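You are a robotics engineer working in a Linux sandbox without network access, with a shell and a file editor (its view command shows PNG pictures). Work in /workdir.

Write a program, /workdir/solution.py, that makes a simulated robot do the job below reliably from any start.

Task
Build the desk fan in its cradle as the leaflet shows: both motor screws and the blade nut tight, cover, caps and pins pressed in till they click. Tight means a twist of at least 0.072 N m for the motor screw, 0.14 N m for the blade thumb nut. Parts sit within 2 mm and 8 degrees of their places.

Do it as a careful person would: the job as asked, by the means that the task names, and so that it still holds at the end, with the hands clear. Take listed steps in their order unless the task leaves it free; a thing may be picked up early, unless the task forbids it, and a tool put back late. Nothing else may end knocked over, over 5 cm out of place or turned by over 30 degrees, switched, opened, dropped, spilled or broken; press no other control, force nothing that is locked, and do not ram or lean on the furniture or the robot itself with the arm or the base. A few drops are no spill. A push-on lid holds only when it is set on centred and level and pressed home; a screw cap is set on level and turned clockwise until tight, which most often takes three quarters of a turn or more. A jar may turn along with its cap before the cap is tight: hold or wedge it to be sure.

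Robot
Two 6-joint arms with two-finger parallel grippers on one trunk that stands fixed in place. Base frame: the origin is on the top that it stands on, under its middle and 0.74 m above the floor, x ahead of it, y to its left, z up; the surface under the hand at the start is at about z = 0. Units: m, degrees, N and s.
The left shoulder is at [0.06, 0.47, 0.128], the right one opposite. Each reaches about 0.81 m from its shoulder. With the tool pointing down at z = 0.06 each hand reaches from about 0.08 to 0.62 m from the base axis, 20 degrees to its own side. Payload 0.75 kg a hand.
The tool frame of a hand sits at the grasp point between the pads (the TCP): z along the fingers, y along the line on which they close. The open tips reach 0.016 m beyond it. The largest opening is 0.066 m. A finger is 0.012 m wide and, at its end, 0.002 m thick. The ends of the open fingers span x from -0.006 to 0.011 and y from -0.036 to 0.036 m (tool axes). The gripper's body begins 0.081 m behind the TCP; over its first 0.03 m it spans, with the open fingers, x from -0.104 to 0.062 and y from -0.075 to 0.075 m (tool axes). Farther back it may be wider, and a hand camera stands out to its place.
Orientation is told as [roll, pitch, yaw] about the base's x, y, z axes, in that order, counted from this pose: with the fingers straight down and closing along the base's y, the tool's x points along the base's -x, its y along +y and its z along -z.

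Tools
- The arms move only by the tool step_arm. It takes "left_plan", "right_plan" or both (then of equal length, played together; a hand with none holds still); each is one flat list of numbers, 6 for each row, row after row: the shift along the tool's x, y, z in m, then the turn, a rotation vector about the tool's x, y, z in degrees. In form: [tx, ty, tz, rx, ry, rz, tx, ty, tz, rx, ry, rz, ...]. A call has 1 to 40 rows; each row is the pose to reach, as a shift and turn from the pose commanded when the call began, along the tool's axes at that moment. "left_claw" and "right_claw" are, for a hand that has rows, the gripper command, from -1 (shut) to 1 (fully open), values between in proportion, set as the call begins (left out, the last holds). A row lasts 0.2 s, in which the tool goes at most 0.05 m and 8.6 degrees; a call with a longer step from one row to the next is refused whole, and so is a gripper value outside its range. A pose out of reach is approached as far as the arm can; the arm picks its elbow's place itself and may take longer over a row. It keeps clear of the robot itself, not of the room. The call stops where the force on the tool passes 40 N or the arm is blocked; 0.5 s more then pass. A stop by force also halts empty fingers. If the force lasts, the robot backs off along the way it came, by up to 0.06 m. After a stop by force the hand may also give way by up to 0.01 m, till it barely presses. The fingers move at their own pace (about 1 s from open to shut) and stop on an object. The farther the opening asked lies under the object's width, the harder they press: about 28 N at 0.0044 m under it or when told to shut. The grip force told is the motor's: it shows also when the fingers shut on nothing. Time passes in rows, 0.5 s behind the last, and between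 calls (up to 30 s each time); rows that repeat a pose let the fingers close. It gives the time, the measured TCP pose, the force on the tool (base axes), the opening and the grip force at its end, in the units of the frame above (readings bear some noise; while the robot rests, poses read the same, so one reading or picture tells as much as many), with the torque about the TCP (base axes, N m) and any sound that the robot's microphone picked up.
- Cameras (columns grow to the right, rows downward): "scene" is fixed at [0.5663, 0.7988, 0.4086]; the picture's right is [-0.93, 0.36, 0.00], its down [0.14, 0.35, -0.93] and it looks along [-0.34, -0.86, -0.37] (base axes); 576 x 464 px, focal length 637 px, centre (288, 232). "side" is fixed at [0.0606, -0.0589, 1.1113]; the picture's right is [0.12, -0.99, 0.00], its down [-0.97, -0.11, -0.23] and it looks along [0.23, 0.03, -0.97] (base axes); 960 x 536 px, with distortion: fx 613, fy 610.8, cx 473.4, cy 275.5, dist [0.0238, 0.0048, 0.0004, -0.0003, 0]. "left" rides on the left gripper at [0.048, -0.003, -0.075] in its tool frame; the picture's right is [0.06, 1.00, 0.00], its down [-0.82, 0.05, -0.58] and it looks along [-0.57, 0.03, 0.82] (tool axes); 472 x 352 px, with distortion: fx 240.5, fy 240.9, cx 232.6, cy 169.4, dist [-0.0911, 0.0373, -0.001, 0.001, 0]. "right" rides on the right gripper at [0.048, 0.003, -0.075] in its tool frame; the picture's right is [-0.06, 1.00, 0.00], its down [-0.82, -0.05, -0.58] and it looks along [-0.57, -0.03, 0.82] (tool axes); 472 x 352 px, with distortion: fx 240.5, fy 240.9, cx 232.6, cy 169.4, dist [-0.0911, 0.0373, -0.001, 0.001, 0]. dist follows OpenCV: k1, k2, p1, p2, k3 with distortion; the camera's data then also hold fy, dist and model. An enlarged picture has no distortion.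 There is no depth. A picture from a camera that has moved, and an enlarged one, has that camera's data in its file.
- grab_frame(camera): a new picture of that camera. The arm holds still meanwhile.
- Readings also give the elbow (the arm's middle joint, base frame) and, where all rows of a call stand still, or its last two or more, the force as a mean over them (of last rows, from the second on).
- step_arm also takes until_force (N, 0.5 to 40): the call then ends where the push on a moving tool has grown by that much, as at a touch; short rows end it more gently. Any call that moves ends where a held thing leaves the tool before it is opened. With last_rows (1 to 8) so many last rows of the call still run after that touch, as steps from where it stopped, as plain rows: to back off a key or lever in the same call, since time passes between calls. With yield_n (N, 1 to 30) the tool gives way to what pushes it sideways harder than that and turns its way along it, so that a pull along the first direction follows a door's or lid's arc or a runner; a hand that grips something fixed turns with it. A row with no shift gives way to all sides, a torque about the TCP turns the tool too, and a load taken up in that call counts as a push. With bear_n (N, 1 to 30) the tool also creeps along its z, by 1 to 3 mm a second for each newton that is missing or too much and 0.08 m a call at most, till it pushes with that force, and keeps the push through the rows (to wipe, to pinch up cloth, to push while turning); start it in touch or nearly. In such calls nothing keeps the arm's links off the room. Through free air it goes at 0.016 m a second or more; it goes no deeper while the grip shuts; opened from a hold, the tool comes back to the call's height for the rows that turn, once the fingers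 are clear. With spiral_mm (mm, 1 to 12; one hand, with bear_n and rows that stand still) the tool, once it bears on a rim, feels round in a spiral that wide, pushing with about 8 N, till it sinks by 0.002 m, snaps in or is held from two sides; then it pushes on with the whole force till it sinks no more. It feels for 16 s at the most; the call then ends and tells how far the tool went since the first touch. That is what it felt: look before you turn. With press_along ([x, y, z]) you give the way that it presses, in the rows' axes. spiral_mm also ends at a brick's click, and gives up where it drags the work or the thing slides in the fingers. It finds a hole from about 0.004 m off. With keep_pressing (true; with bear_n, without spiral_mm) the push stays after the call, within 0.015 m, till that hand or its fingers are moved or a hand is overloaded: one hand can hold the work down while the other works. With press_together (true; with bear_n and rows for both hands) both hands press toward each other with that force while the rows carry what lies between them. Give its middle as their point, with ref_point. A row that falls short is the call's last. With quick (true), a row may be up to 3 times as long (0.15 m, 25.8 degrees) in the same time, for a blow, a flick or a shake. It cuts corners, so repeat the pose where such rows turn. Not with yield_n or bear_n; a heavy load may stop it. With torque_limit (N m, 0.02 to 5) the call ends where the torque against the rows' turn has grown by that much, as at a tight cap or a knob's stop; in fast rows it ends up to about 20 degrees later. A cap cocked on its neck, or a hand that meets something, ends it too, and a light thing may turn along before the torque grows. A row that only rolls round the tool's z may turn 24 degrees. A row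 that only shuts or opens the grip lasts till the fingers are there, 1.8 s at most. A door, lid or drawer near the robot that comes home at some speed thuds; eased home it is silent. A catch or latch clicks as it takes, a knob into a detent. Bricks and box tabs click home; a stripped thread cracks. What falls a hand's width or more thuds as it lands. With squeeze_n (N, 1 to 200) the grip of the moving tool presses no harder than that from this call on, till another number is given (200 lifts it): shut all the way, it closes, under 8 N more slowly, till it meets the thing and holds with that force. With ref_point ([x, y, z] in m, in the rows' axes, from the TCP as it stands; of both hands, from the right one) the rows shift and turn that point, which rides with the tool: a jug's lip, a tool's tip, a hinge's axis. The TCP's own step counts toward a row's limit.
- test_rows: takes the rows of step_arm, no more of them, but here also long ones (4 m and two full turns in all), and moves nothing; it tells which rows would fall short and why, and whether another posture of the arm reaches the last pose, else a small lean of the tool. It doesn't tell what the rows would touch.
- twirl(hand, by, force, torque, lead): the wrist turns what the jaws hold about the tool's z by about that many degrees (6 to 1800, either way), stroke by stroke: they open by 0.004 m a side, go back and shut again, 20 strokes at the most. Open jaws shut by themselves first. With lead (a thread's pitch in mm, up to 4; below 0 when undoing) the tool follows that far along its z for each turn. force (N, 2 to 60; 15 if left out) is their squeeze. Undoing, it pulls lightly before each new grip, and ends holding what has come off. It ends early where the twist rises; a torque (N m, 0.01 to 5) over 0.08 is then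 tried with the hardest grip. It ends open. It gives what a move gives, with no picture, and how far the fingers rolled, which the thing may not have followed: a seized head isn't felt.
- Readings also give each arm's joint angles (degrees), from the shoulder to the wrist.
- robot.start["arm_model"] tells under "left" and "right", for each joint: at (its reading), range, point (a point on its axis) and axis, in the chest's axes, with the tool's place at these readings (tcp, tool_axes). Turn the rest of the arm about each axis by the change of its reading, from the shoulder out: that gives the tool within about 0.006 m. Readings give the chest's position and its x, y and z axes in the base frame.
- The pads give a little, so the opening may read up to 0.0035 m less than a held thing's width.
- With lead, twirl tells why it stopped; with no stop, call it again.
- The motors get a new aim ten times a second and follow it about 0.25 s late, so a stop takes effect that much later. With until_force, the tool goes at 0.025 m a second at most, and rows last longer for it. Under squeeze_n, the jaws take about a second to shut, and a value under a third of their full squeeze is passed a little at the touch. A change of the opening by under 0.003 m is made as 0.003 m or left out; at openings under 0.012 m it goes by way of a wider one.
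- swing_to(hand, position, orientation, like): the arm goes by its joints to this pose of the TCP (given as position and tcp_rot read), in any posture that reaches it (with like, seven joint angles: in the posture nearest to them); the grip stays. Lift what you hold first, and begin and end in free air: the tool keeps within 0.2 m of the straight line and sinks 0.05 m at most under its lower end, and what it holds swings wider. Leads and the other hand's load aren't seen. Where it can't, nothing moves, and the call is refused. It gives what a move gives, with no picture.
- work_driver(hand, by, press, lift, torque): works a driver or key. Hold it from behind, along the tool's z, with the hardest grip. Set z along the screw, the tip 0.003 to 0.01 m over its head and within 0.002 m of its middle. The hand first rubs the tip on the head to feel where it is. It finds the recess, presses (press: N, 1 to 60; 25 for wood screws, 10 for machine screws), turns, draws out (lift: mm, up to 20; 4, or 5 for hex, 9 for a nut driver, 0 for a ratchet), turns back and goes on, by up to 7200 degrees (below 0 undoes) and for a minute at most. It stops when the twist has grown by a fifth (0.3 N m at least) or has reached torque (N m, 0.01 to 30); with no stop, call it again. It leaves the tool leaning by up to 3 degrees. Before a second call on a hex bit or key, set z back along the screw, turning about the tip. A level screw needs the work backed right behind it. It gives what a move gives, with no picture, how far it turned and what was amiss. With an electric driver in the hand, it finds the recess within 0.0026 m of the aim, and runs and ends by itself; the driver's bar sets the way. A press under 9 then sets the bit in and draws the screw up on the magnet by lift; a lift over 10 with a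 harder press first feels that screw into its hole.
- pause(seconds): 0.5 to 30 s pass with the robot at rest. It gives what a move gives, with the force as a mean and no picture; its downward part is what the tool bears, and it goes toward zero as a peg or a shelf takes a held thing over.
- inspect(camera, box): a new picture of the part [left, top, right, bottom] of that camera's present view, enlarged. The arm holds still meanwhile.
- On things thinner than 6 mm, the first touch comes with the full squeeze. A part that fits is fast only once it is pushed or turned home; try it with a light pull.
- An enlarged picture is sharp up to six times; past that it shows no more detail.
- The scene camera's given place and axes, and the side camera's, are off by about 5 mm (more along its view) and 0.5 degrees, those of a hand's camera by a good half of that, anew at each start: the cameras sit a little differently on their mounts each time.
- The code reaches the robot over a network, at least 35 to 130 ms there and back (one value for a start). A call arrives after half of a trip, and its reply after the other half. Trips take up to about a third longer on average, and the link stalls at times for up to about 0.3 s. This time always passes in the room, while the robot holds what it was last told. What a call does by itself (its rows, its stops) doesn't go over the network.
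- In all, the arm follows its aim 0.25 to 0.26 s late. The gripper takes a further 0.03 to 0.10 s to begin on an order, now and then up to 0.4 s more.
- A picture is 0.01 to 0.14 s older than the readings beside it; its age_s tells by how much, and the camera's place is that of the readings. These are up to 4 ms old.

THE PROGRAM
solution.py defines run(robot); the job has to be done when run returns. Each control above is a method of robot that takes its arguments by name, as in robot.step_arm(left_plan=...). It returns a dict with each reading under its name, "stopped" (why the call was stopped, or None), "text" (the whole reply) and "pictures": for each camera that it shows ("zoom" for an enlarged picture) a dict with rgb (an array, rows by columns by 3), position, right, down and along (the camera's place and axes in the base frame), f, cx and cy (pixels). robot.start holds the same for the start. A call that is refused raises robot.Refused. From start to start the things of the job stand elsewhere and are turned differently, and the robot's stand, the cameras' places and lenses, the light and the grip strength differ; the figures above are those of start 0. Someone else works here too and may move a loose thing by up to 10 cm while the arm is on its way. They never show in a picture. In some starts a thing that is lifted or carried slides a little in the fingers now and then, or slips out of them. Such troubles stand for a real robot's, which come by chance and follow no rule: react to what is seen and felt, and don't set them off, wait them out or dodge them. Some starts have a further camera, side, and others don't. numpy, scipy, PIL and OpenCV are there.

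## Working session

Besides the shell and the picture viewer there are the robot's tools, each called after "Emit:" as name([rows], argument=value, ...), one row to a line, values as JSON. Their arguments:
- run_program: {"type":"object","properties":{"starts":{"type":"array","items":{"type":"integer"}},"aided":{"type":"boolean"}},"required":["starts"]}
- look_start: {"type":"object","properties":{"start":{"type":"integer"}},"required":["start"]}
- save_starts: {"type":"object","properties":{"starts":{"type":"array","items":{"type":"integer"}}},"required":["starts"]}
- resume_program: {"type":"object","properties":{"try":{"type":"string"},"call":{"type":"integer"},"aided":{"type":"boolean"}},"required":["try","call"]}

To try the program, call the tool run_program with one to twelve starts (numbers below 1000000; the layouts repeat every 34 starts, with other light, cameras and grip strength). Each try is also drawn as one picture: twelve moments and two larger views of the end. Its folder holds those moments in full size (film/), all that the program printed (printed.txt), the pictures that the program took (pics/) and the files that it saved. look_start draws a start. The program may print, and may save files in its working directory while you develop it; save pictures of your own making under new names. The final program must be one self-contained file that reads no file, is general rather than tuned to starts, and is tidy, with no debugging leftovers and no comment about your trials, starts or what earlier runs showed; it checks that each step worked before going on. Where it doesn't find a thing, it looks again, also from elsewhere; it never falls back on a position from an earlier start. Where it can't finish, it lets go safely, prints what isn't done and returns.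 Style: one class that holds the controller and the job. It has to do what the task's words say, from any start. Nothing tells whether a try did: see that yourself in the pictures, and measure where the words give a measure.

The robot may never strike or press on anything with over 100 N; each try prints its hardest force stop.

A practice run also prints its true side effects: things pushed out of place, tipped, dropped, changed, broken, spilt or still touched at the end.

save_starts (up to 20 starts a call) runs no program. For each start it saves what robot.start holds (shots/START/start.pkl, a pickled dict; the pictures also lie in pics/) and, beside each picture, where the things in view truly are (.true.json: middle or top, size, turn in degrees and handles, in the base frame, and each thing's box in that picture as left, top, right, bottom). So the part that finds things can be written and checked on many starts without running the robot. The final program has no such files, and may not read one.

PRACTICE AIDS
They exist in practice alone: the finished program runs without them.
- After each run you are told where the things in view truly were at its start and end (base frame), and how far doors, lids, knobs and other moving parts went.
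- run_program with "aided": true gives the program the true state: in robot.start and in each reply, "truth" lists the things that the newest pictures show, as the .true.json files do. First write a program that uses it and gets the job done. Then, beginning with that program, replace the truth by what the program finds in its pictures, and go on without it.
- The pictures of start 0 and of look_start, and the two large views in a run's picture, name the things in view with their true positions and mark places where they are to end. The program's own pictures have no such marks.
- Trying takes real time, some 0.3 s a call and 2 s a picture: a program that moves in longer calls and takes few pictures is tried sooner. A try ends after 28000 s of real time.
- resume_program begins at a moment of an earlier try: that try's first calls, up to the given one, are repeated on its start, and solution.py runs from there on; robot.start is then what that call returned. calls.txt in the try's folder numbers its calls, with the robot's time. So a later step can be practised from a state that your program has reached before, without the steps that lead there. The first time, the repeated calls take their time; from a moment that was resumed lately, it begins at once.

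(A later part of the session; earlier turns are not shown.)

View /workdir/v/a.png

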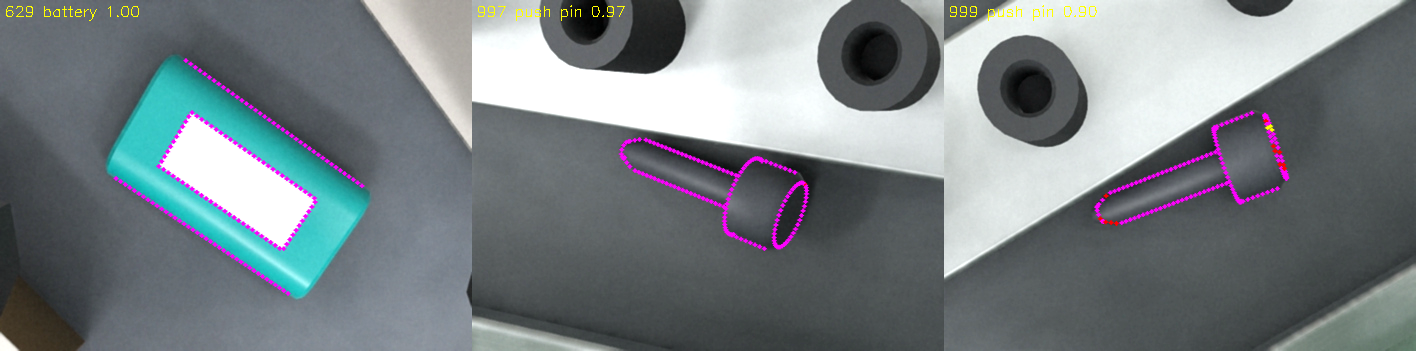

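```bash
cd /workdir; wc -l src/*.py; cat src/00_head.py src/10_models.py src/12_parts.py src/15_tables.py
```

```text
   142 src/00_head.py
    70 src/10_models.py
   156 src/12_parts.py
    52 src/15_tables.py
   313 src/20_robot.py
   192 src/30_vision.py
   108 src/40_look.py
    68 src/42_survey.py
   141 src/44_detect.py
   207 src/50_things.py
   113 src/54_plan.py
   215 src/55_handle.py
   262 src/60_job.py
  2039 total
"""Builds the desk fan in its cradle, in the order of the leaflet.

The arms' readings are too rough for the fits, so every grasp and every
insertion is steered by the hand cameras: edge models of the parts are fitted
to enlarged pictures, which gives the pose of the target and of the held part
relative to the fingers.

Poses are 4 x 4 matrices in metres. Part drawings are in millimetres.
"""
import contextlib
import itertools
from types import SimpleNamespace

import cv2
import numpy as np
from scipy.spatial.transform import Rotation

MM, DEG = 1e-3, np.pi / 180
UNITS = np.array([MM, MM, MM, DEG, DEG, DEG])
DOWN = np.diag([-1.0, 1.0, -1.0, 1.0])


# ---------------------------------------------------------------- geometry

def shift(x=0.0, y=0.0, z=0.0):
    pose = np.eye(4)
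    pose[:3, 3] = x, y, z
    return pose


def turn(x=0.0, y=0.0, z=0.0):
    """The turn by a rotation vector in degrees."""
    return motion(np.radians([0, 0, 0, x, y, z]))


def motion(step):
    """The pose of a shift (m) and a rotation vector (rad)."""
    pose = shift(*step[:3])
    pose[:3, :3] = cv2.Rodrigues(np.array(step[3:], float))[0]
    return pose


def step_of(pose):
    return np.r_[pose[:3, 3], Rotation.from_matrix(pose[:3, :3]).as_rotvec()]


def inverse(pose):
    back = np.eye(4)
    back[:3, :3] = pose[:3, :3].T
    back[:3, 3] = -pose[:3, :3].T @ pose[:3, 3]
    return back


def apply(pose, points):
    return np.asarray(points) @ pose[:3, :3].T + pose[:3, 3]


def norm(vectors):
    return np.linalg.norm(vectors, axis=-1)


def unit(vectors):
    return vectors / np.maximum(norm(vectors), 1e-12)[..., None]


def heading(pose):
    return np.degrees(np.arctan2(pose[1, 0], pose[0, 0]))


def tilt(pose):
    return np.degrees(np.arccos(np.clip(pose[2, 2], -1, 1)))


def lying(x, y, yaw=0.0, z=0.0):
    return shift(x, y, z) @ turn(z=yaw)


def lie(part, height, lean):
    """The pose of a part with its middle that high (mm) and its axis tilted that far."""
    return shift(z=height * MM) @ turn(y=lean) @ shift(*-part.model.middle)


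def belly_down(pose):
    """The pose spun about its z till its x points as far up as it can."""
    return pose @ turn(z=np.degrees(np.arctan2(pose[2, 1], pose[2, 0])))


def raised(pose, height):
    return shift(z=height) @ pose


def blend(start, end, share):
    return start @ motion(step_of(inverse(start) @ end) * share)


def hinge(axis, angles):
    poses = np.tile(np.eye(4), np.shape(angles) + (1, 1))
    a, b = (axis + 1) % 3, (axis + 2) % 3
    poses[..., a, a] = poses[..., b, b] = np.cos(angles)
    poses[..., b, a], poses[..., a, b] = np.sin(angles), -np.sin(angles)
    return poses


# -------------------------------------------------------------------- arms
# Joint angles are in radians and count the same way round for both arms.

AXES, CRANK = (2, 1, 1, 0, 1, 0), 0.05955
LINKS = (shift(), shift(), shift(CRANK, 0, 0.3) @ turn(y=-90), shift(0.3), shift(), shift())
FLANGE = shift(0.1997) @ turn(y=90)
LOWEST = np.radians([-150, -60, 20, -150, 14, -166])
HIGHEST = np.radians([150, 66, 165, 150, 120, 166])


def chain(base, angles):
    """The frames of the six joints and of the tool, for one or many postures."""
    frames, frame = [], base
    for link, axis, angle in zip(LINKS, AXES, np.moveaxis(np.asarray(angles), -1, 0)):
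        frame = frame @ link @ hinge(axis, angle)
        frames.append(frame)
    return np.stack(frames + [frame @ FLANGE], -3)


def jacobian(frames, point):
    axes = frames[np.arange(6), :3, AXES]
    return np.r_[np.cross(axes, point - frames[:6, :3, 3]).T, axes.T]


def posture(base, pose):
    """The joint angles that reach the tool pose, or None."""
    wrist = inverse(base) @ pose @ inverse(FLANGE)
    (x, y, z), upper = wrist[:3, 3], np.hypot(CRANK, 0.3)
    cosine = (x * x + y * y + z * z - upper ** 2 - 0.09) / (0.6 * upper)
    if abs(cosine) > 1:
        return None
    bend, crank, waist = np.arccos(cosine), np.arctan2(CRANK, 0.3), np.arctan2(y, x)
    lift = np.arctan2(np.hypot(x, y), z) - np.arctan2(0.3 * np.sin(bend), upper + 0.3 * cosine)
    rest = hinge(1, np.pi / 2 - lift - bend) @ hinge(2, -waist) @ wrist
    angles = np.array([waist, lift - crank, bend + crank, np.arctan2(rest[1, 0], -rest[2, 0]),
                       np.arccos(np.clip(rest[0, 0], -1, 1)), np.arctan2(rest[0, 1], rest[0, 2])])
    return angles if (angles > LOWEST).all() and (angles < HIGHEST).all() else None


# ------------------------------------------------------------ part drawings
# A tint is the mix of red, green and blue in which a face stands out from
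# what lies beyond its edge.

LIGHT, DARK = (0.3, 0.4, 0.3), (-0.3, -0.4, -0.3)
GREEN, ORANGE, TEAL = (-1, 1, 0), (0.7, -0.35, -0.35), (-1, 0.5, 0.5)
BRASS, ROSY, BLUE = (0.7, 0.3, -1), (1, 0, 0), (-0.7, -0.3, 1)
ANY = (0, 0, 0)


def disc(r, x=0.0, y=0.0):
    a = np.linspace(0, 2 * np.pi, 72, endpoint=False)
    return np.c_[x + r * np.cos(a), y + r * np.sin(a)]


def oblong(x0, x1, y0, y1, r=0.0):
    x0, x1, y0, y1 = min(x0, x1), max(x0, x1), min(y0, y1), max(y0, y1)
    arcs = np.split(disc(r), 4)
    corners = [(x1 - r, y1 - r), (x0 + r, y1 - r), (x0 + r, y0 + r), (x1 - r, y0 + r)]
    return np.vstack([np.vstack([arcs[i], arcs[(i + 1) % 4][:1]]) + c for i, c in enumerate(corners)])


def drawing(step, faces=(), tubes=(), lines=(), floor=0.0):
    """An edge model with a relief map that tells what the part hides.

    faces: (height, tint, outline, holes...), seen from above; no tint, no edges.
    tubes: (start, end, start radius, end radius, tint), seen by their outlines.
    lines: (tint, points...), with the face on their left.
    floor: the height under which the faces hide nothing.
    """
    lines = list(lines)
    for z, tint, outline, *holes in faces:
        if tint is not None:
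            lines += [rim(tint, z, loop) for loop in [outline] + [hole[::-1] for hole in holes]]
    points, tangents, tints = [np.zeros((0, 3))], [np.zeros((0, 3))], []
    for tint, *path in lines:
        path = np.array(path, float)
        run = np.r_[0, np.cumsum(norm(np.diff(path, axis=0)))]
        count = max(int(round(run[-1] / step)), 2)
        at = (np.arange(count) + 0.5) * run[-1] / count
        piece = np.searchsorted(run, at) - 1
        along = unit(path[piece + 1] - path[piece])
        points.append(path[piece] + along * (at - run[piece])[:, None])
        tangents.append(along)
        tints += [tint] * count
    relief = np.full((800, 800), -np.inf, np.float32)
    for z, _, *loops in sorted(faces, key=lambda face: face[0]):
        mask = np.zeros(relief.shape, np.uint8)
        cv2.fillPoly(mask, [np.round((loop * 2 + 400) * 16).astype(np.int32) for loop in loops], 1, shift=4)
        relief[cv2.erode(mask, np.ones((3, 3), np.uint8)) > 0] = z * MM
    tubes = [(np.array(a) * MM, np.array(b) * MM, ra * MM, rb * MM, tint) for a, b, ra, rb, tint in tubes]
    points = np.vstack(points) * MM
    return SimpleNamespace(points=points, tangents=np.vstack(tangents), tints=np.array(tints, float).reshape(-1, 3),
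                           tubes=tubes, relief=relief, step=step * MM, floor=floor * MM,
                           top=max(float(relief.max()), 0.0), doubt=0.3 * MM / np.ptp(points, axis=0).max(),
                           middle=np.array([0, 0, (points[:, 2].min() + points[:, 2].max()) / 2]))


def post(r, z0, z1, tint, x=0.0, y=0.0):
    return (x, y, z0), (x, y, z1), r, r, tint


def rim(tint, z, loop):
    return (tint, *np.c_[np.vstack([loop, loop[:1]]), np.full(len(loop) + 1, z)])


def round_about(points, count):
    """Copies of the points, turned evenly about z."""
    points = np.array(points, float)
    return [points @ turn(z=360 * i / count)[:points.shape[1], :points.shape[1]].T for i in range(count)]


CORNERS = list(itertools.product((1, -1), repeat=2))


def cradle_drawing():
    faces, tubes, lines = [(8, LIGHT, oblong(-79.5, 79.5, -111.5, 111.5)), (5.8, LIGHT, oblong(116.9, 149.2, -118, 118))], [], []
    for a, b in CORNERS:
        bracket = np.array([(77.65, 68.4), (77.65, 106.8), (40.4, 106.8), (40.4, 99.95), (70.8, 99.95), (70.8, 68.4)]) * (a, b)
        faces += [(8, DARK, bracket[::a * b]), (17, None, bracket)]
        lines.append((DARK, *np.c_[bracket[:3], [24.2] * 3][::a * b]))
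    for y in range(-100, 101, 40):
        faces += [(30, None, disc(6.8, 133.05, y)), (5.8, DARK, disc(6.8, 133.05, y))]
        tubes.append(post(6.8, 5.8, 30, DARK, 133.05, y))
    return drawing(2.5, faces, tubes, lines)


def housing_drawing():
    shell = oblong(-70, 70, -99, 99, 6)
    faces = [(46, LIGHT, shell, oblong(-66.8, 66.8, -37.8, 95.7, 1), oblong(-66.8, 66.8, -95.7, -41, 1)),
             (0.9, GREEN, shell), (39, None, oblong(-69, 69, -98, -39)),
             (38.2, LIGHT, disc(66.6, 0, 29), disc(64.15, 0, 29)), (15.1, LIGHT, disc(17.3, 0, 29), disc(15, 0, 29))]
    faces += [(46, LIGHT, disc(7.5, 58 * a, 29 + 58 * b), disc(3.5, 58 * a, 29 + 58 * b)) for a, b in CORNERS]
    faces += [(22.2, LIGHT, disc(6.1, x, 29), disc(2.8, x, 29)) for x in (26, -26)]
    return drawing(1.5, faces)


def motor_drawing():
    ear = disc(7.2, 26)[np.r_[-22:23]]
    faces = [(24.3, ANY, disc(13.2)), (24.3, None, disc(14)), (27.1, BRASS, disc(5.9)), (46, None, disc(3)), (0, DARK, disc(14))]
    lines = []
    for s in (1, -1):
        faces.append((21.4, None, s * np.vstack([(10, -9.1), (20, -7.1), ear, (20, 7.1), (10, 9.1)]), disc(3.3, 26 * s)))
        lines += [(LIGHT, *np.c_[s * ear, [21.4] * len(ear)]), rim(LIGHT, 21.4, disc(3.3, 26 * s)[::-1]),
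                  (LIGHT, (12 * s, -9.1 * s, 21.4), (20 * s, -7.1 * s, 21.4)),
                  (LIGHT, (20 * s, 7.1 * s, 21.4), (12 * s, 9.1 * s, 21.4))]
    return drawing(1, faces, [post(3, 29, 44, ANY)], lines)


def tipped_motor_drawing():
    tubes = [post(14, 1.3, 23.7, ANY), post(3, 27.4, 45.5, ANY), post(5.7, 24.3, 27.4, BRASS)]
    return drawing(1, (), tubes, [rim(ANY, z, disc(r)) for z, r in ((1.3, 14.1), (5, 14), (24.2, 13.6), (27.4, 5.7), (45.5, 2.9))])


def screw_drawing():
    rims = [rim(ANY, z, disc(r)) for z, r in ((17, 2.85), (17, 3.6), (15.7, 4.5), (12.9, 4.5), (0.8, 2.4))]
    return drawing(0.5, (), [post(4.5, 12.9, 15.7, ANY), post(2.48, 0.8, 12.9, ANY)], rims)


def rotor_drawing():
    blade = [(27, -17, 1.6), (49.2, -22.2, 1.6), (59.2, -14.7, 1.6), (59.9, 11.9, 10), (51.2, 16.9, 10), (13, 0.6, 10)]
    lines = [(LIGHT, *edge) for edge in round_about(blade, 5) + round_about(np.c_[disc(13)[1:11], [10] * 10], 5)]
    faces = [(6, None, face) for face in round_about([(13, -4), (56, 0), (59.9, 11.9), (51.2, 16.9), (13, 0.6)], 5)]
    return drawing(1.5, faces + [(10, None, disc(13))], (), lines + [rim(LIGHT, 10, disc(3)[::-1])])


def nut_drawing():
    a = np.linspace(0, 2 * np.pi, 120, endpoint=False)
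    lobes = (12.4 + 0.58 * np.cos(10 * a))[:, None] * np.c_[np.cos(a), np.sin(a)]
    return drawing(1, [(14, ORANGE, lobes), (2.5, ORANGE, lobes)], [post(12.8, 2.5, 14, ORANGE)])


def battery_drawing():
    return drawing(1.5, [(18, ROSY, oblong(-20.1, 20.1, -8.2, 8.2)), (17.5, None, oblong(-32.5, 32.5, -9.2, 9.2))],
                   [((-30, y, 9), (30, y, 9), 9.2, 9.2, TEAL) for y in (9.2, -9.2)])


def board_drawing():
    faces = [(1.6, GREEN, oblong(-22, 22, -17, 17), disc(1.9, 16), disc(1.9, -16)), (11, (1, -0.5, 0.5), disc(8.2)), (28, None, disc(2.9))]
    return drawing(1, faces, [post(2.9, 12, 25, BRASS)], [rim(BRASS, 28, disc(1.6))])


def cover_drawing():
    shell = oblong(-70, 70, -28.5, 28.5, 6)
    return drawing(1.5, [(19, LIGHT, shell, disc(4.2, 38, -1.6)), (6, LIGHT, shell)])


def wheel_drawing():
    return drawing(1, [(13, ANY, disc(12.7)), (10, None, disc(14.2)), (0, ANY, disc(14.1))], [post(13.9, 0, 11, ANY)])


def guard_drawing():
    shell = oblong(-70, 70, -70, 70, 6)
    return drawing(1.5, [(19, LIGHT, shell, disc(64.1), *[disc(4.4, 58.2 * a, 58.2 * b) for a, b in CORNERS]),
                         (6, LIGHT, shell), (19, None, disc(65)), (28.2, LIGHT, disc(20.1), disc(16.5))])


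def pin_drawing():
    tubes = [post(6.45, 23.5, 30.5, ANY), post(2.7, 2.6, 23.5, ANY), ((0, 0, 0), (0, 0, 2.6), 1.4, 2.7, ANY)]
    return drawing(0.8, (), tubes, [rim(ANY, 32, disc(5.4)), rim(ANY, 23.5, disc(6.45)), rim(ANY, 0, disc(1.4))])


def hub_drawing():
    pale = (0, 0.3, 0.7)
    return drawing(1.2, [(9.2, ORANGE, disc(19.1)), (5.8, ORANGE, disc(19.1))], (),
                   [rim(pale, 11, disc(11.4)), rim(pale, 11, disc(10.6)[::-1])])


def driver_drawing():
    """The electric driver, from the tip of its bit."""
    cross = np.vstack(round_about([(5, -1.2), (5, 1.2), (1.2, 1.2)], 4))
    pad = [(-20.3, y, z) for y, z in ((13, 126.1), (13, 190.3), (-13, 190.3), (-13, 126.1), (13, 126.1))]
    tubes = [post(5.9, 123, 210, BLUE, 14.6 * a, 14.8 * b) for a, b in CORNERS] + [post(3.3, 28, 58, ANY)]
    lines = [rim(LIGHT, 220.8, cross), (BLUE, *pad), (ANY, *np.c_[disc(3.2)[24:49], [13.3] * 25]), (ANY, (0, 0, 0), (0, 0, 0.1))]
    return drawing(2, [(216, None, oblong(-19.8, 19.8, -20.2, 20.2, 5.5))], tubes, lines, 116)


def part(name, model, blocks, fold, level, hold, width, spare=16, closings=None, lies=(), holds=()):
    """A kind of part, with its origin in the middle of its underside.

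    blocks: the room it takes, as in BENCH. fold: how often it repeats in a full turn (0: round).
    level: the height of its plainest edges as it lies on the bench.
    hold: where the fingers' ends go; width: how wide it is there; spare: how much wider they open.
    closings: the turns about z of the line on which they close, from y.
    lies: for a part with a head and a shank, how it may lie: the height of its middle and the tilt of its axis.
    holds: where it is then held: how far along its axis, the width there, how far under the axis, at what cost.
    """
    balls = [np.c_[model.points, np.full(len(model.points), MM)][::max(len(model.points) // 70, 1)]]
    balls += [np.linspace((*a, ra), (*b, rb), 4) for a, b, ra, rb, _ in model.tubes]
    balls = np.vstack(balls)
    return SimpleNamespace(name=name, model=model, blocks=np.array(blocks, float), balls=balls, fold=fold, level=level,
                           radius=(norm(balls[:, :2]) + balls[:, 3]).max(),
                           hold=np.array(hold) * MM, width=width * MM, spare=spare * MM, lies=lies, holds=holds,
                           closings=np.arange(0, 360, 15) if closings is None else closings)


def round_block(r, top):
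    return 0, 0, 0, r, r, r, top


CRADLE = cradle_drawing()
LEAFLET = drawing(5, (), (), [(LIGHT, (85, 210, 152), (0, 210, 5), (0, -210, 5), (85, -210, 152))])
WHIRL = drawing(5, [(10, LIGHT, disc(61))])
ACROSS = (0, 180)
HOUSING = part("housing", housing_drawing(), [(0, 0, 0, 70, 99, 6, 46)], 1, 43, (0, 29, 6.5), 34.6,
               closings=(0, 180, 20, 160, 200, 340, 40, 140, 220, 320))
MOTOR = part("motor", motor_drawing(), [round_block(14, 27), (0, 0, 0, 33.2, 7.2, 7, 21.4), round_block(3, 46)], 2, 23,
             (0, 0, 14.5), 28, closings=(0, 180, 12, 168, 192, 348))
TIPPED_MOTOR = part("tipped motor", tipped_motor_drawing(), [round_block(14, 46)], 0, 14, (0, 0, 37), 6, 12,
                    lies=[(14, 90), (22, 90)], holds=[(38, 6, 4, 0)])
SCREW = part("motor screw", screw_drawing(), [round_block(4.5, 17)], 0, 4, (0, 0, 12.5), 9, 10,
             lies=[(3.7, 80), (11.7, 80), (8.1, 180)], holds=[(14.3, 9, 3, 0)])
BLADES = [(*apply(turn(z=yaw), (x, y, 0))[:2], yaw, length, width, 4, 10) for yaw in range(0, 360, 72)
          for x, y, length, width in ((49, -2.5, 11, 19.5), (29, -4, 10, 13))]
ROTOR = part("rotor", rotor_drawing(), [round_block(20, 10), *BLADES], 5, 6, (0, 0, 6.6), 26, 6)
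NUT = part("blade nut", nut_drawing(), [round_block(13, 14)], 10, 13, (0, 0, 4), 25.5, closings=np.arange(0, 360, 18))
BATTERY = part("battery", battery_drawing(), [(0, 0, 0, 33, 18.5, 6, 18)], 2, 13, (0, 0, 5.5), 37, closings=ACROSS)
BOARD = part("speed board", board_drawing(), [(0, 0, 0, 22, 17, 0, 13), round_block(3, 28)], 2, 3,
             (0, 0, 4.5), 16.4, 12)
COVER = part("battery cover", cover_drawing(), [(0, 0, 0, 70, 28.5, 6, 19)], 1, 19, (0, 0, 9), 57, 9, ACROSS)
WHEEL = part("speed wheel cap", wheel_drawing(), [round_block(14, 13)], 0, 11, (0, 0, 4), 27.6)
GUARD = part("front guard", guard_drawing(), [(0, 0, 0, 70, 70, 6, 19), round_block(20, 28)], 4, 21, (0, 0, 21.5), 40)
PIN = part("push pin", pin_drawing(), [round_block(6.5, 32)], 0, 5, (0, 0, 27), 12.9, 10,
           lies=[(5, 80), (13, 80), (8, 97), (11, 63), (16, 180)], holds=[(27, 12.9, 4.5, 0), (18, 5.4, 3.5, 2), (10, 5.4, 2.5, 4)])
HUB = part("hub cap", hub_drawing(), [round_block(19.1, 11)], 0, 10, (0, 0, 4), 38.2)
DRIVER = part("electric driver", driver_drawing(), [(0, 0, 0, 21, 21, 5, 220)], 1, 220, (0, 0, 157), 42, 24)

# A finger as a wedge of half spaces (x, y from the pad outward, z | limit), a little oversize.
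FINGER_WEDGE = np.array([[1, 0, 0.39, 0.0158], [-1, 0, 0.39, 0.0100], [0, -1, -0.02, -0.0002],
                         [0, 1, 0.42, 0.0100], [0, 1, 0, 0.028], [1, 0, 0, 0.032], [0, 0, 1, 0.0172],
                         [0, 0, -1, 0.09]])
# The robot as balls (frame, x, y, z, radius in mm); a finger's y counts from its pad.
BODY = np.array([(1, 0, 0, z, 55) for z in (110, 180, 250, 300)] + [(2, 0, 0, 0, 55)]
                + [(2, x, 0, 0, 40) for x in range(60, 301, 48)] + [(6, 0, 0, z, 42) for z in (-160, -120)]
                + [(6, x, y, -86, 20) for x in (-8, 8) for y in range(-60, 61, 24)]
                + [(6, 51, 0, -74, 19), (6, 35, 0, -100, 22), (6, -55, 0, -135, 32)]
                + [(6, x, y, z, 22) for x, z in ((-98, -113), (-76, -116), (-92, -138)) for y in (-10, 10)], float)
FINGER = np.array([(x, 1 + 0.28 * back, 15 - back, 1 + 0.19 * back) for back in (0, 3, 7, 12, 19, 28, 40, 55)
                   for x in np.linspace(-1.9 - 0.21 * back, 6.9 + 0.12 * back, 3)])
# How far (degrees) friction lets each joint trail its aim.
PLAY = np.radians([0.1, 0.65, 0.3, 0.13, 0.15, 0.13])
STIFFNESS = np.array([80, 265, 227, 10, 37, 10])
FINGER_ENDS, OPEN = np.array([3, 0, 16]) * MM, 66 * MM
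# Nearer than this to the axis of its waist, an arm's wrist can't be steered.
WRIST_OUT = 0.085
PARKED = np.radians([-50, -18, 112, 0, 80, 0])
# How far (mm, degrees) an arm's stand, its joint zeros and its camera may be off.
DOUBT = np.r_[np.array([60, 60, 2, 0.5, 0.5, 1.2]) * UNITS, np.radians([0.01, 0.4, 0.4, 3, 2.5, 2.5]),
              np.array([3, 3, 3.5, 0.25, 0.25, 0.25]) * UNITS]

# The bench round the cradle as blocks: x, y, yaw, half length, half width, corner radius, top (mm).
BENCH = {
    "back wall": [(925, 0, 0, 500, 1500, 0, 2000)],
    "side wall": [(0, -1097, 0, 1500, 500, 0, 2000)],
    "leaflet": [(400, 0, 0, 250 - 25 * i, 270, 0, 45 * (i + 1)) for i in range(6)],
    "spares": [(360, 450, 0, 62, 150, 0, 55)],
    "stand": [(37.5, 423.5, 0, 98, 36, 0, 70), (78, 425, 0, 18, 18, 18, 205)],
    "plate": [(0, 0, 0, 79.5, 111.5, 0, 8)],
    "brackets": [(x * a, y * b, 0, dx, dy, 0, 24.2) for a in (1, -1) for b in (1, -1)
                 for x, y, dx, dy in ((74.2, 87.6, 3.5, 19.2), (59, 103.4, 18.6, 3.5))],
    "rack": [(133, 0, 0, 16, 118, 0, 6)] + [(133, y, 0, 7, 7, 7, 38 if y > 50 else 32) for y in range(-100, 101, 40)],
}
# Round its own base the robot refuses to take a hand into this block.
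KEEP_OUT = np.array([(0, 0, 0, 100, 81, 49, 85)], float)
# Where a screw's tip is in each post of the rack.
POSTS = np.array([(133.05, y, 21) for y in range(100, -101, -40)]) * MM
LYING_SLACK = 6, 6, 6, 14, 14, 0.01
RING = np.c_[disc(0.015)[::9], np.zeros(8)]
BENCH_TOP = SimpleNamespace(part=None, pose=shift())
AREA = (-330, 400), (-600, 520)
SPOTS = [(x, y) for i, y in enumerate((0.4, 0.23, 0.07, -0.1, -0.26, -0.4, -0.53))
         for x in (-0.23, -0.07, 0.11, 0.28)[::(-1) ** i]
         if not (x > 0.2 and abs(y) < 0.15 or x < 0 and y > 0.3 or x < -0.2 and y < -0.3)] + [(-0.18, -0.52)]


class Trouble(Exception):
    """A step didn't work out."""
```

```bash
cd /workdir; cat src/20_robot.py
```

```text
class FanBuilder:
    def __init__(self, robot):
        self.robot, self.reply = robot, robot.start
        self.random = np.random.default_rng(0)
        self.blocks = {name: np.array(blocks, float) for name, blocks in BENCH.items()}
        self.left, self.right = self.arms = [self.new_arm("left", 1), self.new_arm("right", -1)]
        self.things, self.heard, self.shaft = [], [], None
        self.add_thing(DRIVER, shift(-0.0045, 0.424, 0.006))
        self.note(robot.start)
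        self.note_stands()

    def new_arm(self, name, side):
        lens = self.reply["pictures"][name]
        arm = SimpleNamespace(name=name, side=side, stand=shift(0.06, side * 0.47, 0.128), load=None,
                              signs=np.array([-side, 1, 1, -side, 1, -side]), aim=self.told_pose(name),
                              lag=np.array([PLAY, -PLAY]), way=np.zeros(6, int), errors=np.zeros(18), sights=[],
                              size=np.array(lens["rgb"].shape[1::-1]), lens=lens,
                              parked=PARKED * (side, 1, 1, 1, 1, 1), adrift=False)
        arm.told_mount = inverse(arm.aim) @ self.told_camera(lens)
        arm.base, arm.zeros, arm.mount = self.geometry(arm, arm.errors)
        return arm

    # -------------------------------------------------------------- readings

    def told_pose(self, name):
        pose = shift(*self.reply[name + "_position"])
        pose[:3, :3] = Rotation.from_euler("xyz", self.reply[name + "_tcp_rot"], degrees=True).as_matrix()
        return pose @ DOWN

    @staticmethod
    def told_camera(shot):
        pose = shift(*shot["position"])
        pose[:3, :3] = Rotation.from_matrix(np.c_[shot["right"], shot["down"], shot["along"]]).as_matrix()
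        return pose

    @staticmethod
    def geometry(arm, errors):
        """The shoulder's pose in the cradle's frame, the joint zeros and the camera's mount."""
        return shift(-0.293, 0.02) @ arm.stand @ motion(errors[:6]), errors[6:12], arm.told_mount @ motion(errors[12:])

    def told_angles(self, arm, pose):
        """The read joint angles, sharpened by a read tool pose."""
        angles = np.radians(np.delete(self.reply[arm.name + "_joint angles"], 2)) * arm.signs
        frames = chain(arm.stand, angles)
        miss = np.r_[pose[:3, 3] - frames[6, :3, 3], step_of(pose @ inverse(frames[6]))[3:]]
        weight = np.array([20, 20, 20, 3, 3, 3])
        rows = np.r_[jacobian(frames, pose[:3, 3]) * weight[:, None], np.eye(6)]
        return angles + np.linalg.lstsq(rows, np.r_[miss * weight, np.zeros(6)], rcond=None)[0]

    def note(self, reply):
        self.reply = reply
        self.heard.append(reply.get("heard") or "")
        for arm in self.arms:
            arm.read = self.told_angles(arm, self.told_pose(arm.name))
            arm.width = reply[arm.name + "_width"]
        return reply

    def note_stands(self):
        middle = (self.left.base[:2, 3] + self.right.base[:2, 3]) / 2 / MM
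        self.blocks["pole"] = np.array([(middle[0] - 60, middle[1], 0, 58, 58, 58, 40),
                                        (middle[0] - 70, middle[1], 0, 40, 30, 10, 2000)])
        for arm in self.arms:
            x, y = arm.base[:2, 3] / MM
            self.blocks[arm.name + " base"] = np.array([(x, y, 0, 104, 104, 90, 25), (x, y, 0, 72, 72, 72, 160),
                                                        (x - 140, y, 0, 60, 50, 0, 90)])

    @staticmethod
    def angles(arm):
        return arm.read + arm.zeros

    def tool(self, arm):
        """Where the tool truly is, in the cradle's frame."""
        return chain(arm.base, self.angles(arm))[6]

    def other(self, arm):
        return self.right if arm is self.left else self.left

    # ------------------------------------------------------------ clearances

    def balls(self, arm, angles, width, load):
        """Centres (posture, ball) and radii of the arm's body, then its fingers, then its load."""
        fingers = np.vstack([(FINGER * MM + (0, width / 2, 0, 0)) * (1, side, 1, 1) for side in (1, -1)])
        balls = [BODY[:, 1:] * MM, fingers]
        if load is not None:
            balls.append(np.c_[apply(load.pose, load.part.balls[:, :3]), load.part.balls[:, 3]])
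        balls = np.vstack(balls)
        owners = np.r_[BODY[:, 0], np.full(len(balls) - len(BODY), 6)].astype(int)
        frames = chain(arm.base, np.atleast_2d(angles))[:, owners]
        return np.einsum("nbij,bj->nbi", frames[..., :3, :3], balls[:, :3]) + frames[..., :3, 3], balls[:, 3]

    def gaps(self, centres, ignore=(), blocks=None):
        """The distance from each point to the nearest block."""
        if blocks is None:
            blocks = np.vstack([blocks for name, blocks in self.blocks.items() if name not in ignore])
        x, y, yaw, length, width, corner, top = (blocks * (MM, MM, DEG, MM, MM, MM, MM)).T
        dx, dy = centres[..., :1] - x, centres[..., 1:2] - y
        u = np.abs(dx * np.cos(yaw) + dy * np.sin(yaw)) - length + corner
        v = np.abs(dy * np.cos(yaw) - dx * np.sin(yaw)) - width + corner
        beside = np.hypot(np.maximum(u, 0), np.maximum(v, 0)) + np.minimum(np.maximum(u, v), 0) - corner
        above = centres[..., 2:] - top
        inside = np.minimum(np.maximum(beside, above), 0)
        return (np.hypot(np.maximum(beside, 0), np.maximum(above, 0)) + inside).min(-1)

    def clearance(self, arm, angles, width=None, load=None, touching=None, alone=False):
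        """For each posture the least gaps of the arm's body and of its fingers with their load.

        touching: the blocks that fingers and load may touch, as they then may the table.
        """
        width = arm.width if width is None else width
        centres, radii = self.balls(arm, angles, width, load)
        count = len(BODY)
        body = np.minimum(self.gaps(centres[:, :count]), centres[:, :count, 2])
        tips = self.gaps(centres[:, count:], touching or ())
        gaps = np.c_[body, np.minimum(tips, centres[:, count:, 2]) if touching is None else tips] - radii
        hand, upper = slice(11, None), slice(0, 3)
        own = norm(centres[:, hand, None] - centres[:, None, upper]) - radii[hand, None] - radii[upper]
        gaps[:, hand] = np.minimum(gaps[:, hand], own.min(2))
        if norm(centres[:, count, :2] - arm.base[:2, 3]).min() < 0.25:
            told = self.balls(arm, angles - arm.zeros, width, None)[0][:, hand] - (*arm.base[:2, 3], 0)
            barred = (self.gaps(told, blocks=KEEP_OUT) - radii[hand][:told.shape[1]]).min(1)
            gaps[:, 1] = np.minimum(gaps[:, 1], barred)
        if not alone:
            mate = self.other(arm)
            others, sizes = self.balls(mate, self.angles(mate), mate.width, mate.load)
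            near = norm(others[0, :, None] - centres[:, 13]).min(1) < 0.5
            if near.any():
                apart = norm(centres[:, :, None] - others[0, near]) - sizes[near] - radii[:, None]
                gaps = np.minimum(gaps, apart.min(2) - 8 * MM)
        frames = chain(arm.base, np.atleast_2d(angles))
        gaps[:, 0] = ((frames[:, 4, :3, 3] - frames[:, 0, :3, 3]) * frames[:, 0, :3, 0]).sum(1) - WRIST_OUT
        return gaps[:, :count].min(1), gaps[:, count:].min(1)

    def room(self, arm, angles, **options):
        return np.minimum(*self.clearance(arm, angles, load=arm.load, **options))

    # ---------------------------------------------------------------- moving

    @staticmethod
    def spread_out(arm, corners, stride):
        """Postures along the joint-space path, at most a stride (m, or 3 rad per m) apart."""
        path = [corners[0]]
        for start, end in zip(corners, corners[1:]):
            tools = chain(arm.base, np.linspace(start, end, 9))[:, 6]
            turns = norm(np.diff(tools[:, :3, :3], axis=0).reshape(8, 9)) / np.sqrt(2)
            longest = max(norm(np.diff(tools[:, :3, 3], axis=0)).max(), turns.max() / 3, np.abs(end - start).max() / 32)
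            path += list(np.linspace(start, end, int(8 * longest / stride) + 2)[1:])

    def route(self, arm, goal, margin=18 * MM):
        """The corners of a free joint-space path to the goal."""
        start = self.angles(arm)
        ends = self.room(arm, [start, goal])

        def free(corners):
            path = self.spread_out(arm, corners, 0.02)
            away = [np.abs(path - end).max(1) * 0.08 for end in (start, goal)]
            needed = np.minimum(margin, np.minimum(ends[0] + away[0], ends[1] + away[1]) - 2 * MM)
            return (self.room(arm, path) > needed).all()

        def lifted(angles, height):
            higher = posture(arm.base, raised(chain(arm.base, angles)[6], height))
            return angles - (0, height * 2, 0, 0, 0, 0) if higher is None else higher

        if free([start, goal]):
            return [start, goal]
        hubs = np.array([lifted(end, height) for end in (start, goal) for height in (0.04, 0.1, 0.18)])
        centres = np.vstack([hubs, hubs[[1, 4]].mean(0), start, goal, arm.parked])
        outward, inward, tried = [], [], set()
        for spread in (0.1, 0.15, 0.2, 0.3, 0.4, 0.5, 0.6):
            hubs = hubs[self.room(arm, hubs) > min(margin, ends.min() + 5 * MM)]
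            outward += [tuple(hub) for hub in hubs if free([start, hub])]
            inward += [tuple(hub) for hub in hubs if free([hub, goal])]
            ways = [np.array([start, *pair, goal]) for pair in set(itertools.product(outward, inward)) - tried]
            for way in sorted(ways, key=lambda way: norm(np.diff(way, axis=0)).sum())[:40]:
                tried.add((tuple(way[1]), tuple(way[2])))
                if free(way[1:3]):
                    return way
            hubs = np.clip(self.random.normal(np.tile(centres, (3, 1)), spread), LOWEST, HIGHEST)
        raise Trouble(f"no free way for the {arm.name} arm")

    def step(self, arm, rows, **options):
        try:
            stopped = self.note(self.robot.step_arm(**{arm.name + "_plan": rows}, **options))["stopped"]
        except self.robot.Refused as refusal:
            raise Trouble(f"a move was refused: {refusal}") from refusal
        if stopped:
            self.halt(stopped)

    def halt(self, reason):
        for arm in self.arms:
            arm.aim, arm.adrift = self.told_pose(arm.name), True
        raise Trouble(reason)

    def anchor(self, arm):
        """Makes the robot's aim known again after a stop, by a swing to where the arm is."""
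        orientation = Rotation.from_matrix((arm.aim @ DOWN)[:3, :3]).as_euler("xyz", degrees=True)
        with contextlib.suppress(self.robot.Refused):
            reply = self.robot.swing_to(hand=arm.name, position=arm.aim[:3, 3].tolist(), orientation=orientation.tolist(),
                                        like=list(self.reply[arm.name + "_joint angles"]))
            arm.adrift = bool(self.note(reply)["stopped"])

    def send(self, arm, poses, **options):
        """Commands the poses, given as the robot reads them, one to a row."""
        if arm.adrift:
            self.anchor(arm)
        while poses:
            rows = [step_of(inverse(arm.aim) @ pose) / (1, 1, 1, DEG, DEG, DEG) for pose in poses[:40]]
            rows = list(itertools.takewhile(lambda row: norm(row[3:]) < 165, rows))
            self.step(arm, np.ravel(rows).tolist(), **options)
            arm.aim, poses = poses[len(rows) - 1], poses[len(rows):]

    def aim_at(self, arm, aims, **options):
        """Commands the joint angles, given as the robot reads them."""
        poses = [arm.aim]
        for pose in chain(arm.stand, aims)[:, 6]:
            step = step_of(inverse(poses[-1]) @ pose)
            count = int(max(norm(step[:3]) / 0.049, norm(step[3:]) / (8.5 * DEG))) + 1
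            poses += [blend(poses[-1], pose, (i + 1) / count) for i in range(count)]
        self.send(arm, poses[1:], **options)

    def drive(self, arm, path, push=0.0, rest=0, learn=True, **options):
        """Runs through the postures, each joint aimed ahead by what friction holds it back."""
        aims, before = [], self.angles(arm)
        for angles in path:
            change = angles - before
            arm.way = np.where(np.abs(change) > 0.08 * DEG, change > 0, arm.way).astype(int)
            aims.append(angles - arm.zeros - arm.lag[arm.way, range(6)])
            before = np.where(np.abs(change) > 0.08 * DEG, angles, before)
        aims[-1] = aims[-1] + push
        self.aim_at(arm, aims + aims[-1:] * rest, **options)
        if np.abs(self.angles(arm) - path[-1]).max() > 15 * DEG:
            self.halt(f"the {arm.name} arm didn't follow")
        if learn:
            miss = np.clip(self.angles(arm) - path[-1], -1.2 * DEG, 1.2 * DEG)
            arm.lag[arm.way, range(6)] += 0.55 * miss
            arm.lag[1 - arm.way, range(6)] += 0.25 * miss
            middle, play = arm.lag.mean(0), np.clip((arm.lag[0] - arm.lag[1]) / 2, 0.5 * PLAY, 1.6 * PLAY)
            arm.lag = np.array([middle + play, middle - play])

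    def travel(self, arm, pose, rest=1):
        """Takes the tool to the pose through free air."""
        goal = pose if np.ndim(pose) == 1 else posture(arm.base, pose)
        if goal is None:
            raise Trouble(f"out of the {arm.name} arm's reach")
        path = self.spread_out(arm, self.route(arm, goal), 0.04 if arm.load is None else 0.018)
        ease = [path[-1] + (path[-2] - path[-1]) * 0.25] if len(path) > 2 else []
        self.drive(arm, [*path[1:-1], *ease, goal], rest=rest)

    def line(self, arm, pose, stride):
        start = self.tool(arm)
        step = step_of(inverse(start) @ pose)
        count = int(max(norm(step[:3]), norm(step[3:]) / 4) / stride) + 1
        path = [posture(arm.base, blend(start, pose, (i + 1) / count)) for i in range(count)]
        if path[-1] is None:
            raise Trouble(f"out of the {arm.name} arm's reach")
        return [angles for angles in path if angles is not None]

    def glide(self, arm, pose, stride=0.012, **options):
        """Takes the tool straight to the pose."""
        self.drive(arm, self.line(arm, pose, stride), **options)

    def settle(self, arm, pose, within=0.5, point=FINGER_ENDS, height=1.2, tries=10):
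        """Nudges the arm till a point of the tool is that near (mm) to its place, sideways and in height."""
        lag = arm.lag.copy()
        for attempt in range(tries + 1):
            miss = (apply(self.tool(arm), point) - apply(pose, point)) / MM
            if attempt > 2 and norm(miss) > 6:
                arm.lag = lag
                raise Trouble(f"something holds the {arm.name} arm back")
            if norm(miss[:2]) < within and abs(miss[2]) < height or attempt == tries:
                return norm(miss[:2])
            self.glide(arm, pose, rest=1)

    def roll(self, arm, angle, stride=23, rest=0, sink=0.0, **options):
        """Turns the last joint alone, clockwise as seen from behind; returns how far it trails (degrees)."""
        shares = np.linspace(0, 1, int(abs(angle) / stride) + 2)[1:].tolist() + [1] * rest
        self.send(arm, [arm.aim @ turn(z=angle * share) @ shift(z=sink * share) for share in shares], **options)
        return np.degrees(self.told_angles(arm, arm.aim)[5] - arm.read[5])

    def set_claw(self, arm, width):
        self.step(arm, [0.0] * 6, **{arm.name + "_claw": float(np.clip(2 * width / OPEN - 1, -1, 1))})

    def park(self, arm):
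        if np.abs(self.angles(arm) - arm.parked).max() > 4 * DEG:
            self.travel(arm, arm.parked, rest=0)

    def pushing(self, arm, point, force):
        """The joint offsets that make the arm push down at a point with that force."""
        return -force * jacobian(chain(arm.base, self.angles(arm)), point)[2] / STIFFNESS

    def relax(self, arm):
        """Aims the arm at where it is, so that it pushes no more."""
        self.drive(arm, [self.angles(arm)], push=arm.lag[arm.way, range(6)] - arm.lag.mean(0), rest=1, learn=False)

    def press(self, arm, goal, point, forces, rest=3):
        """Pushes down with each force in turn, keeping the tool plumb with the goal; yields after each.

        point: where it pushes, in the tool's frame. What it yields is how far (mm) that is above its goal.
        """
        def height():
            return apply(self.tool(arm), point)[2] - apply(goal, point)[2]

        trim = np.zeros(6)
        for force in forces:
            plumb = posture(arm.base, raised(goal, height()))
            if plumb is None:
                raise Trouble(f"out of the {arm.name} arm's reach")
            trim = np.clip(trim + 0.7 * (plumb - self.angles(arm)), -1.5 * DEG, 1.5 * DEG)
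            push = self.pushing(arm, apply(goal, point), force)
            friction = arm.lag.mean(0) + np.array([0, -1, -1, 0, 0, 0]) * np.sign(push) * PLAY
            self.aim_at(arm, [plumb - arm.zeros - friction + push + trim] * (1 + rest))
            yield height() / MM
```

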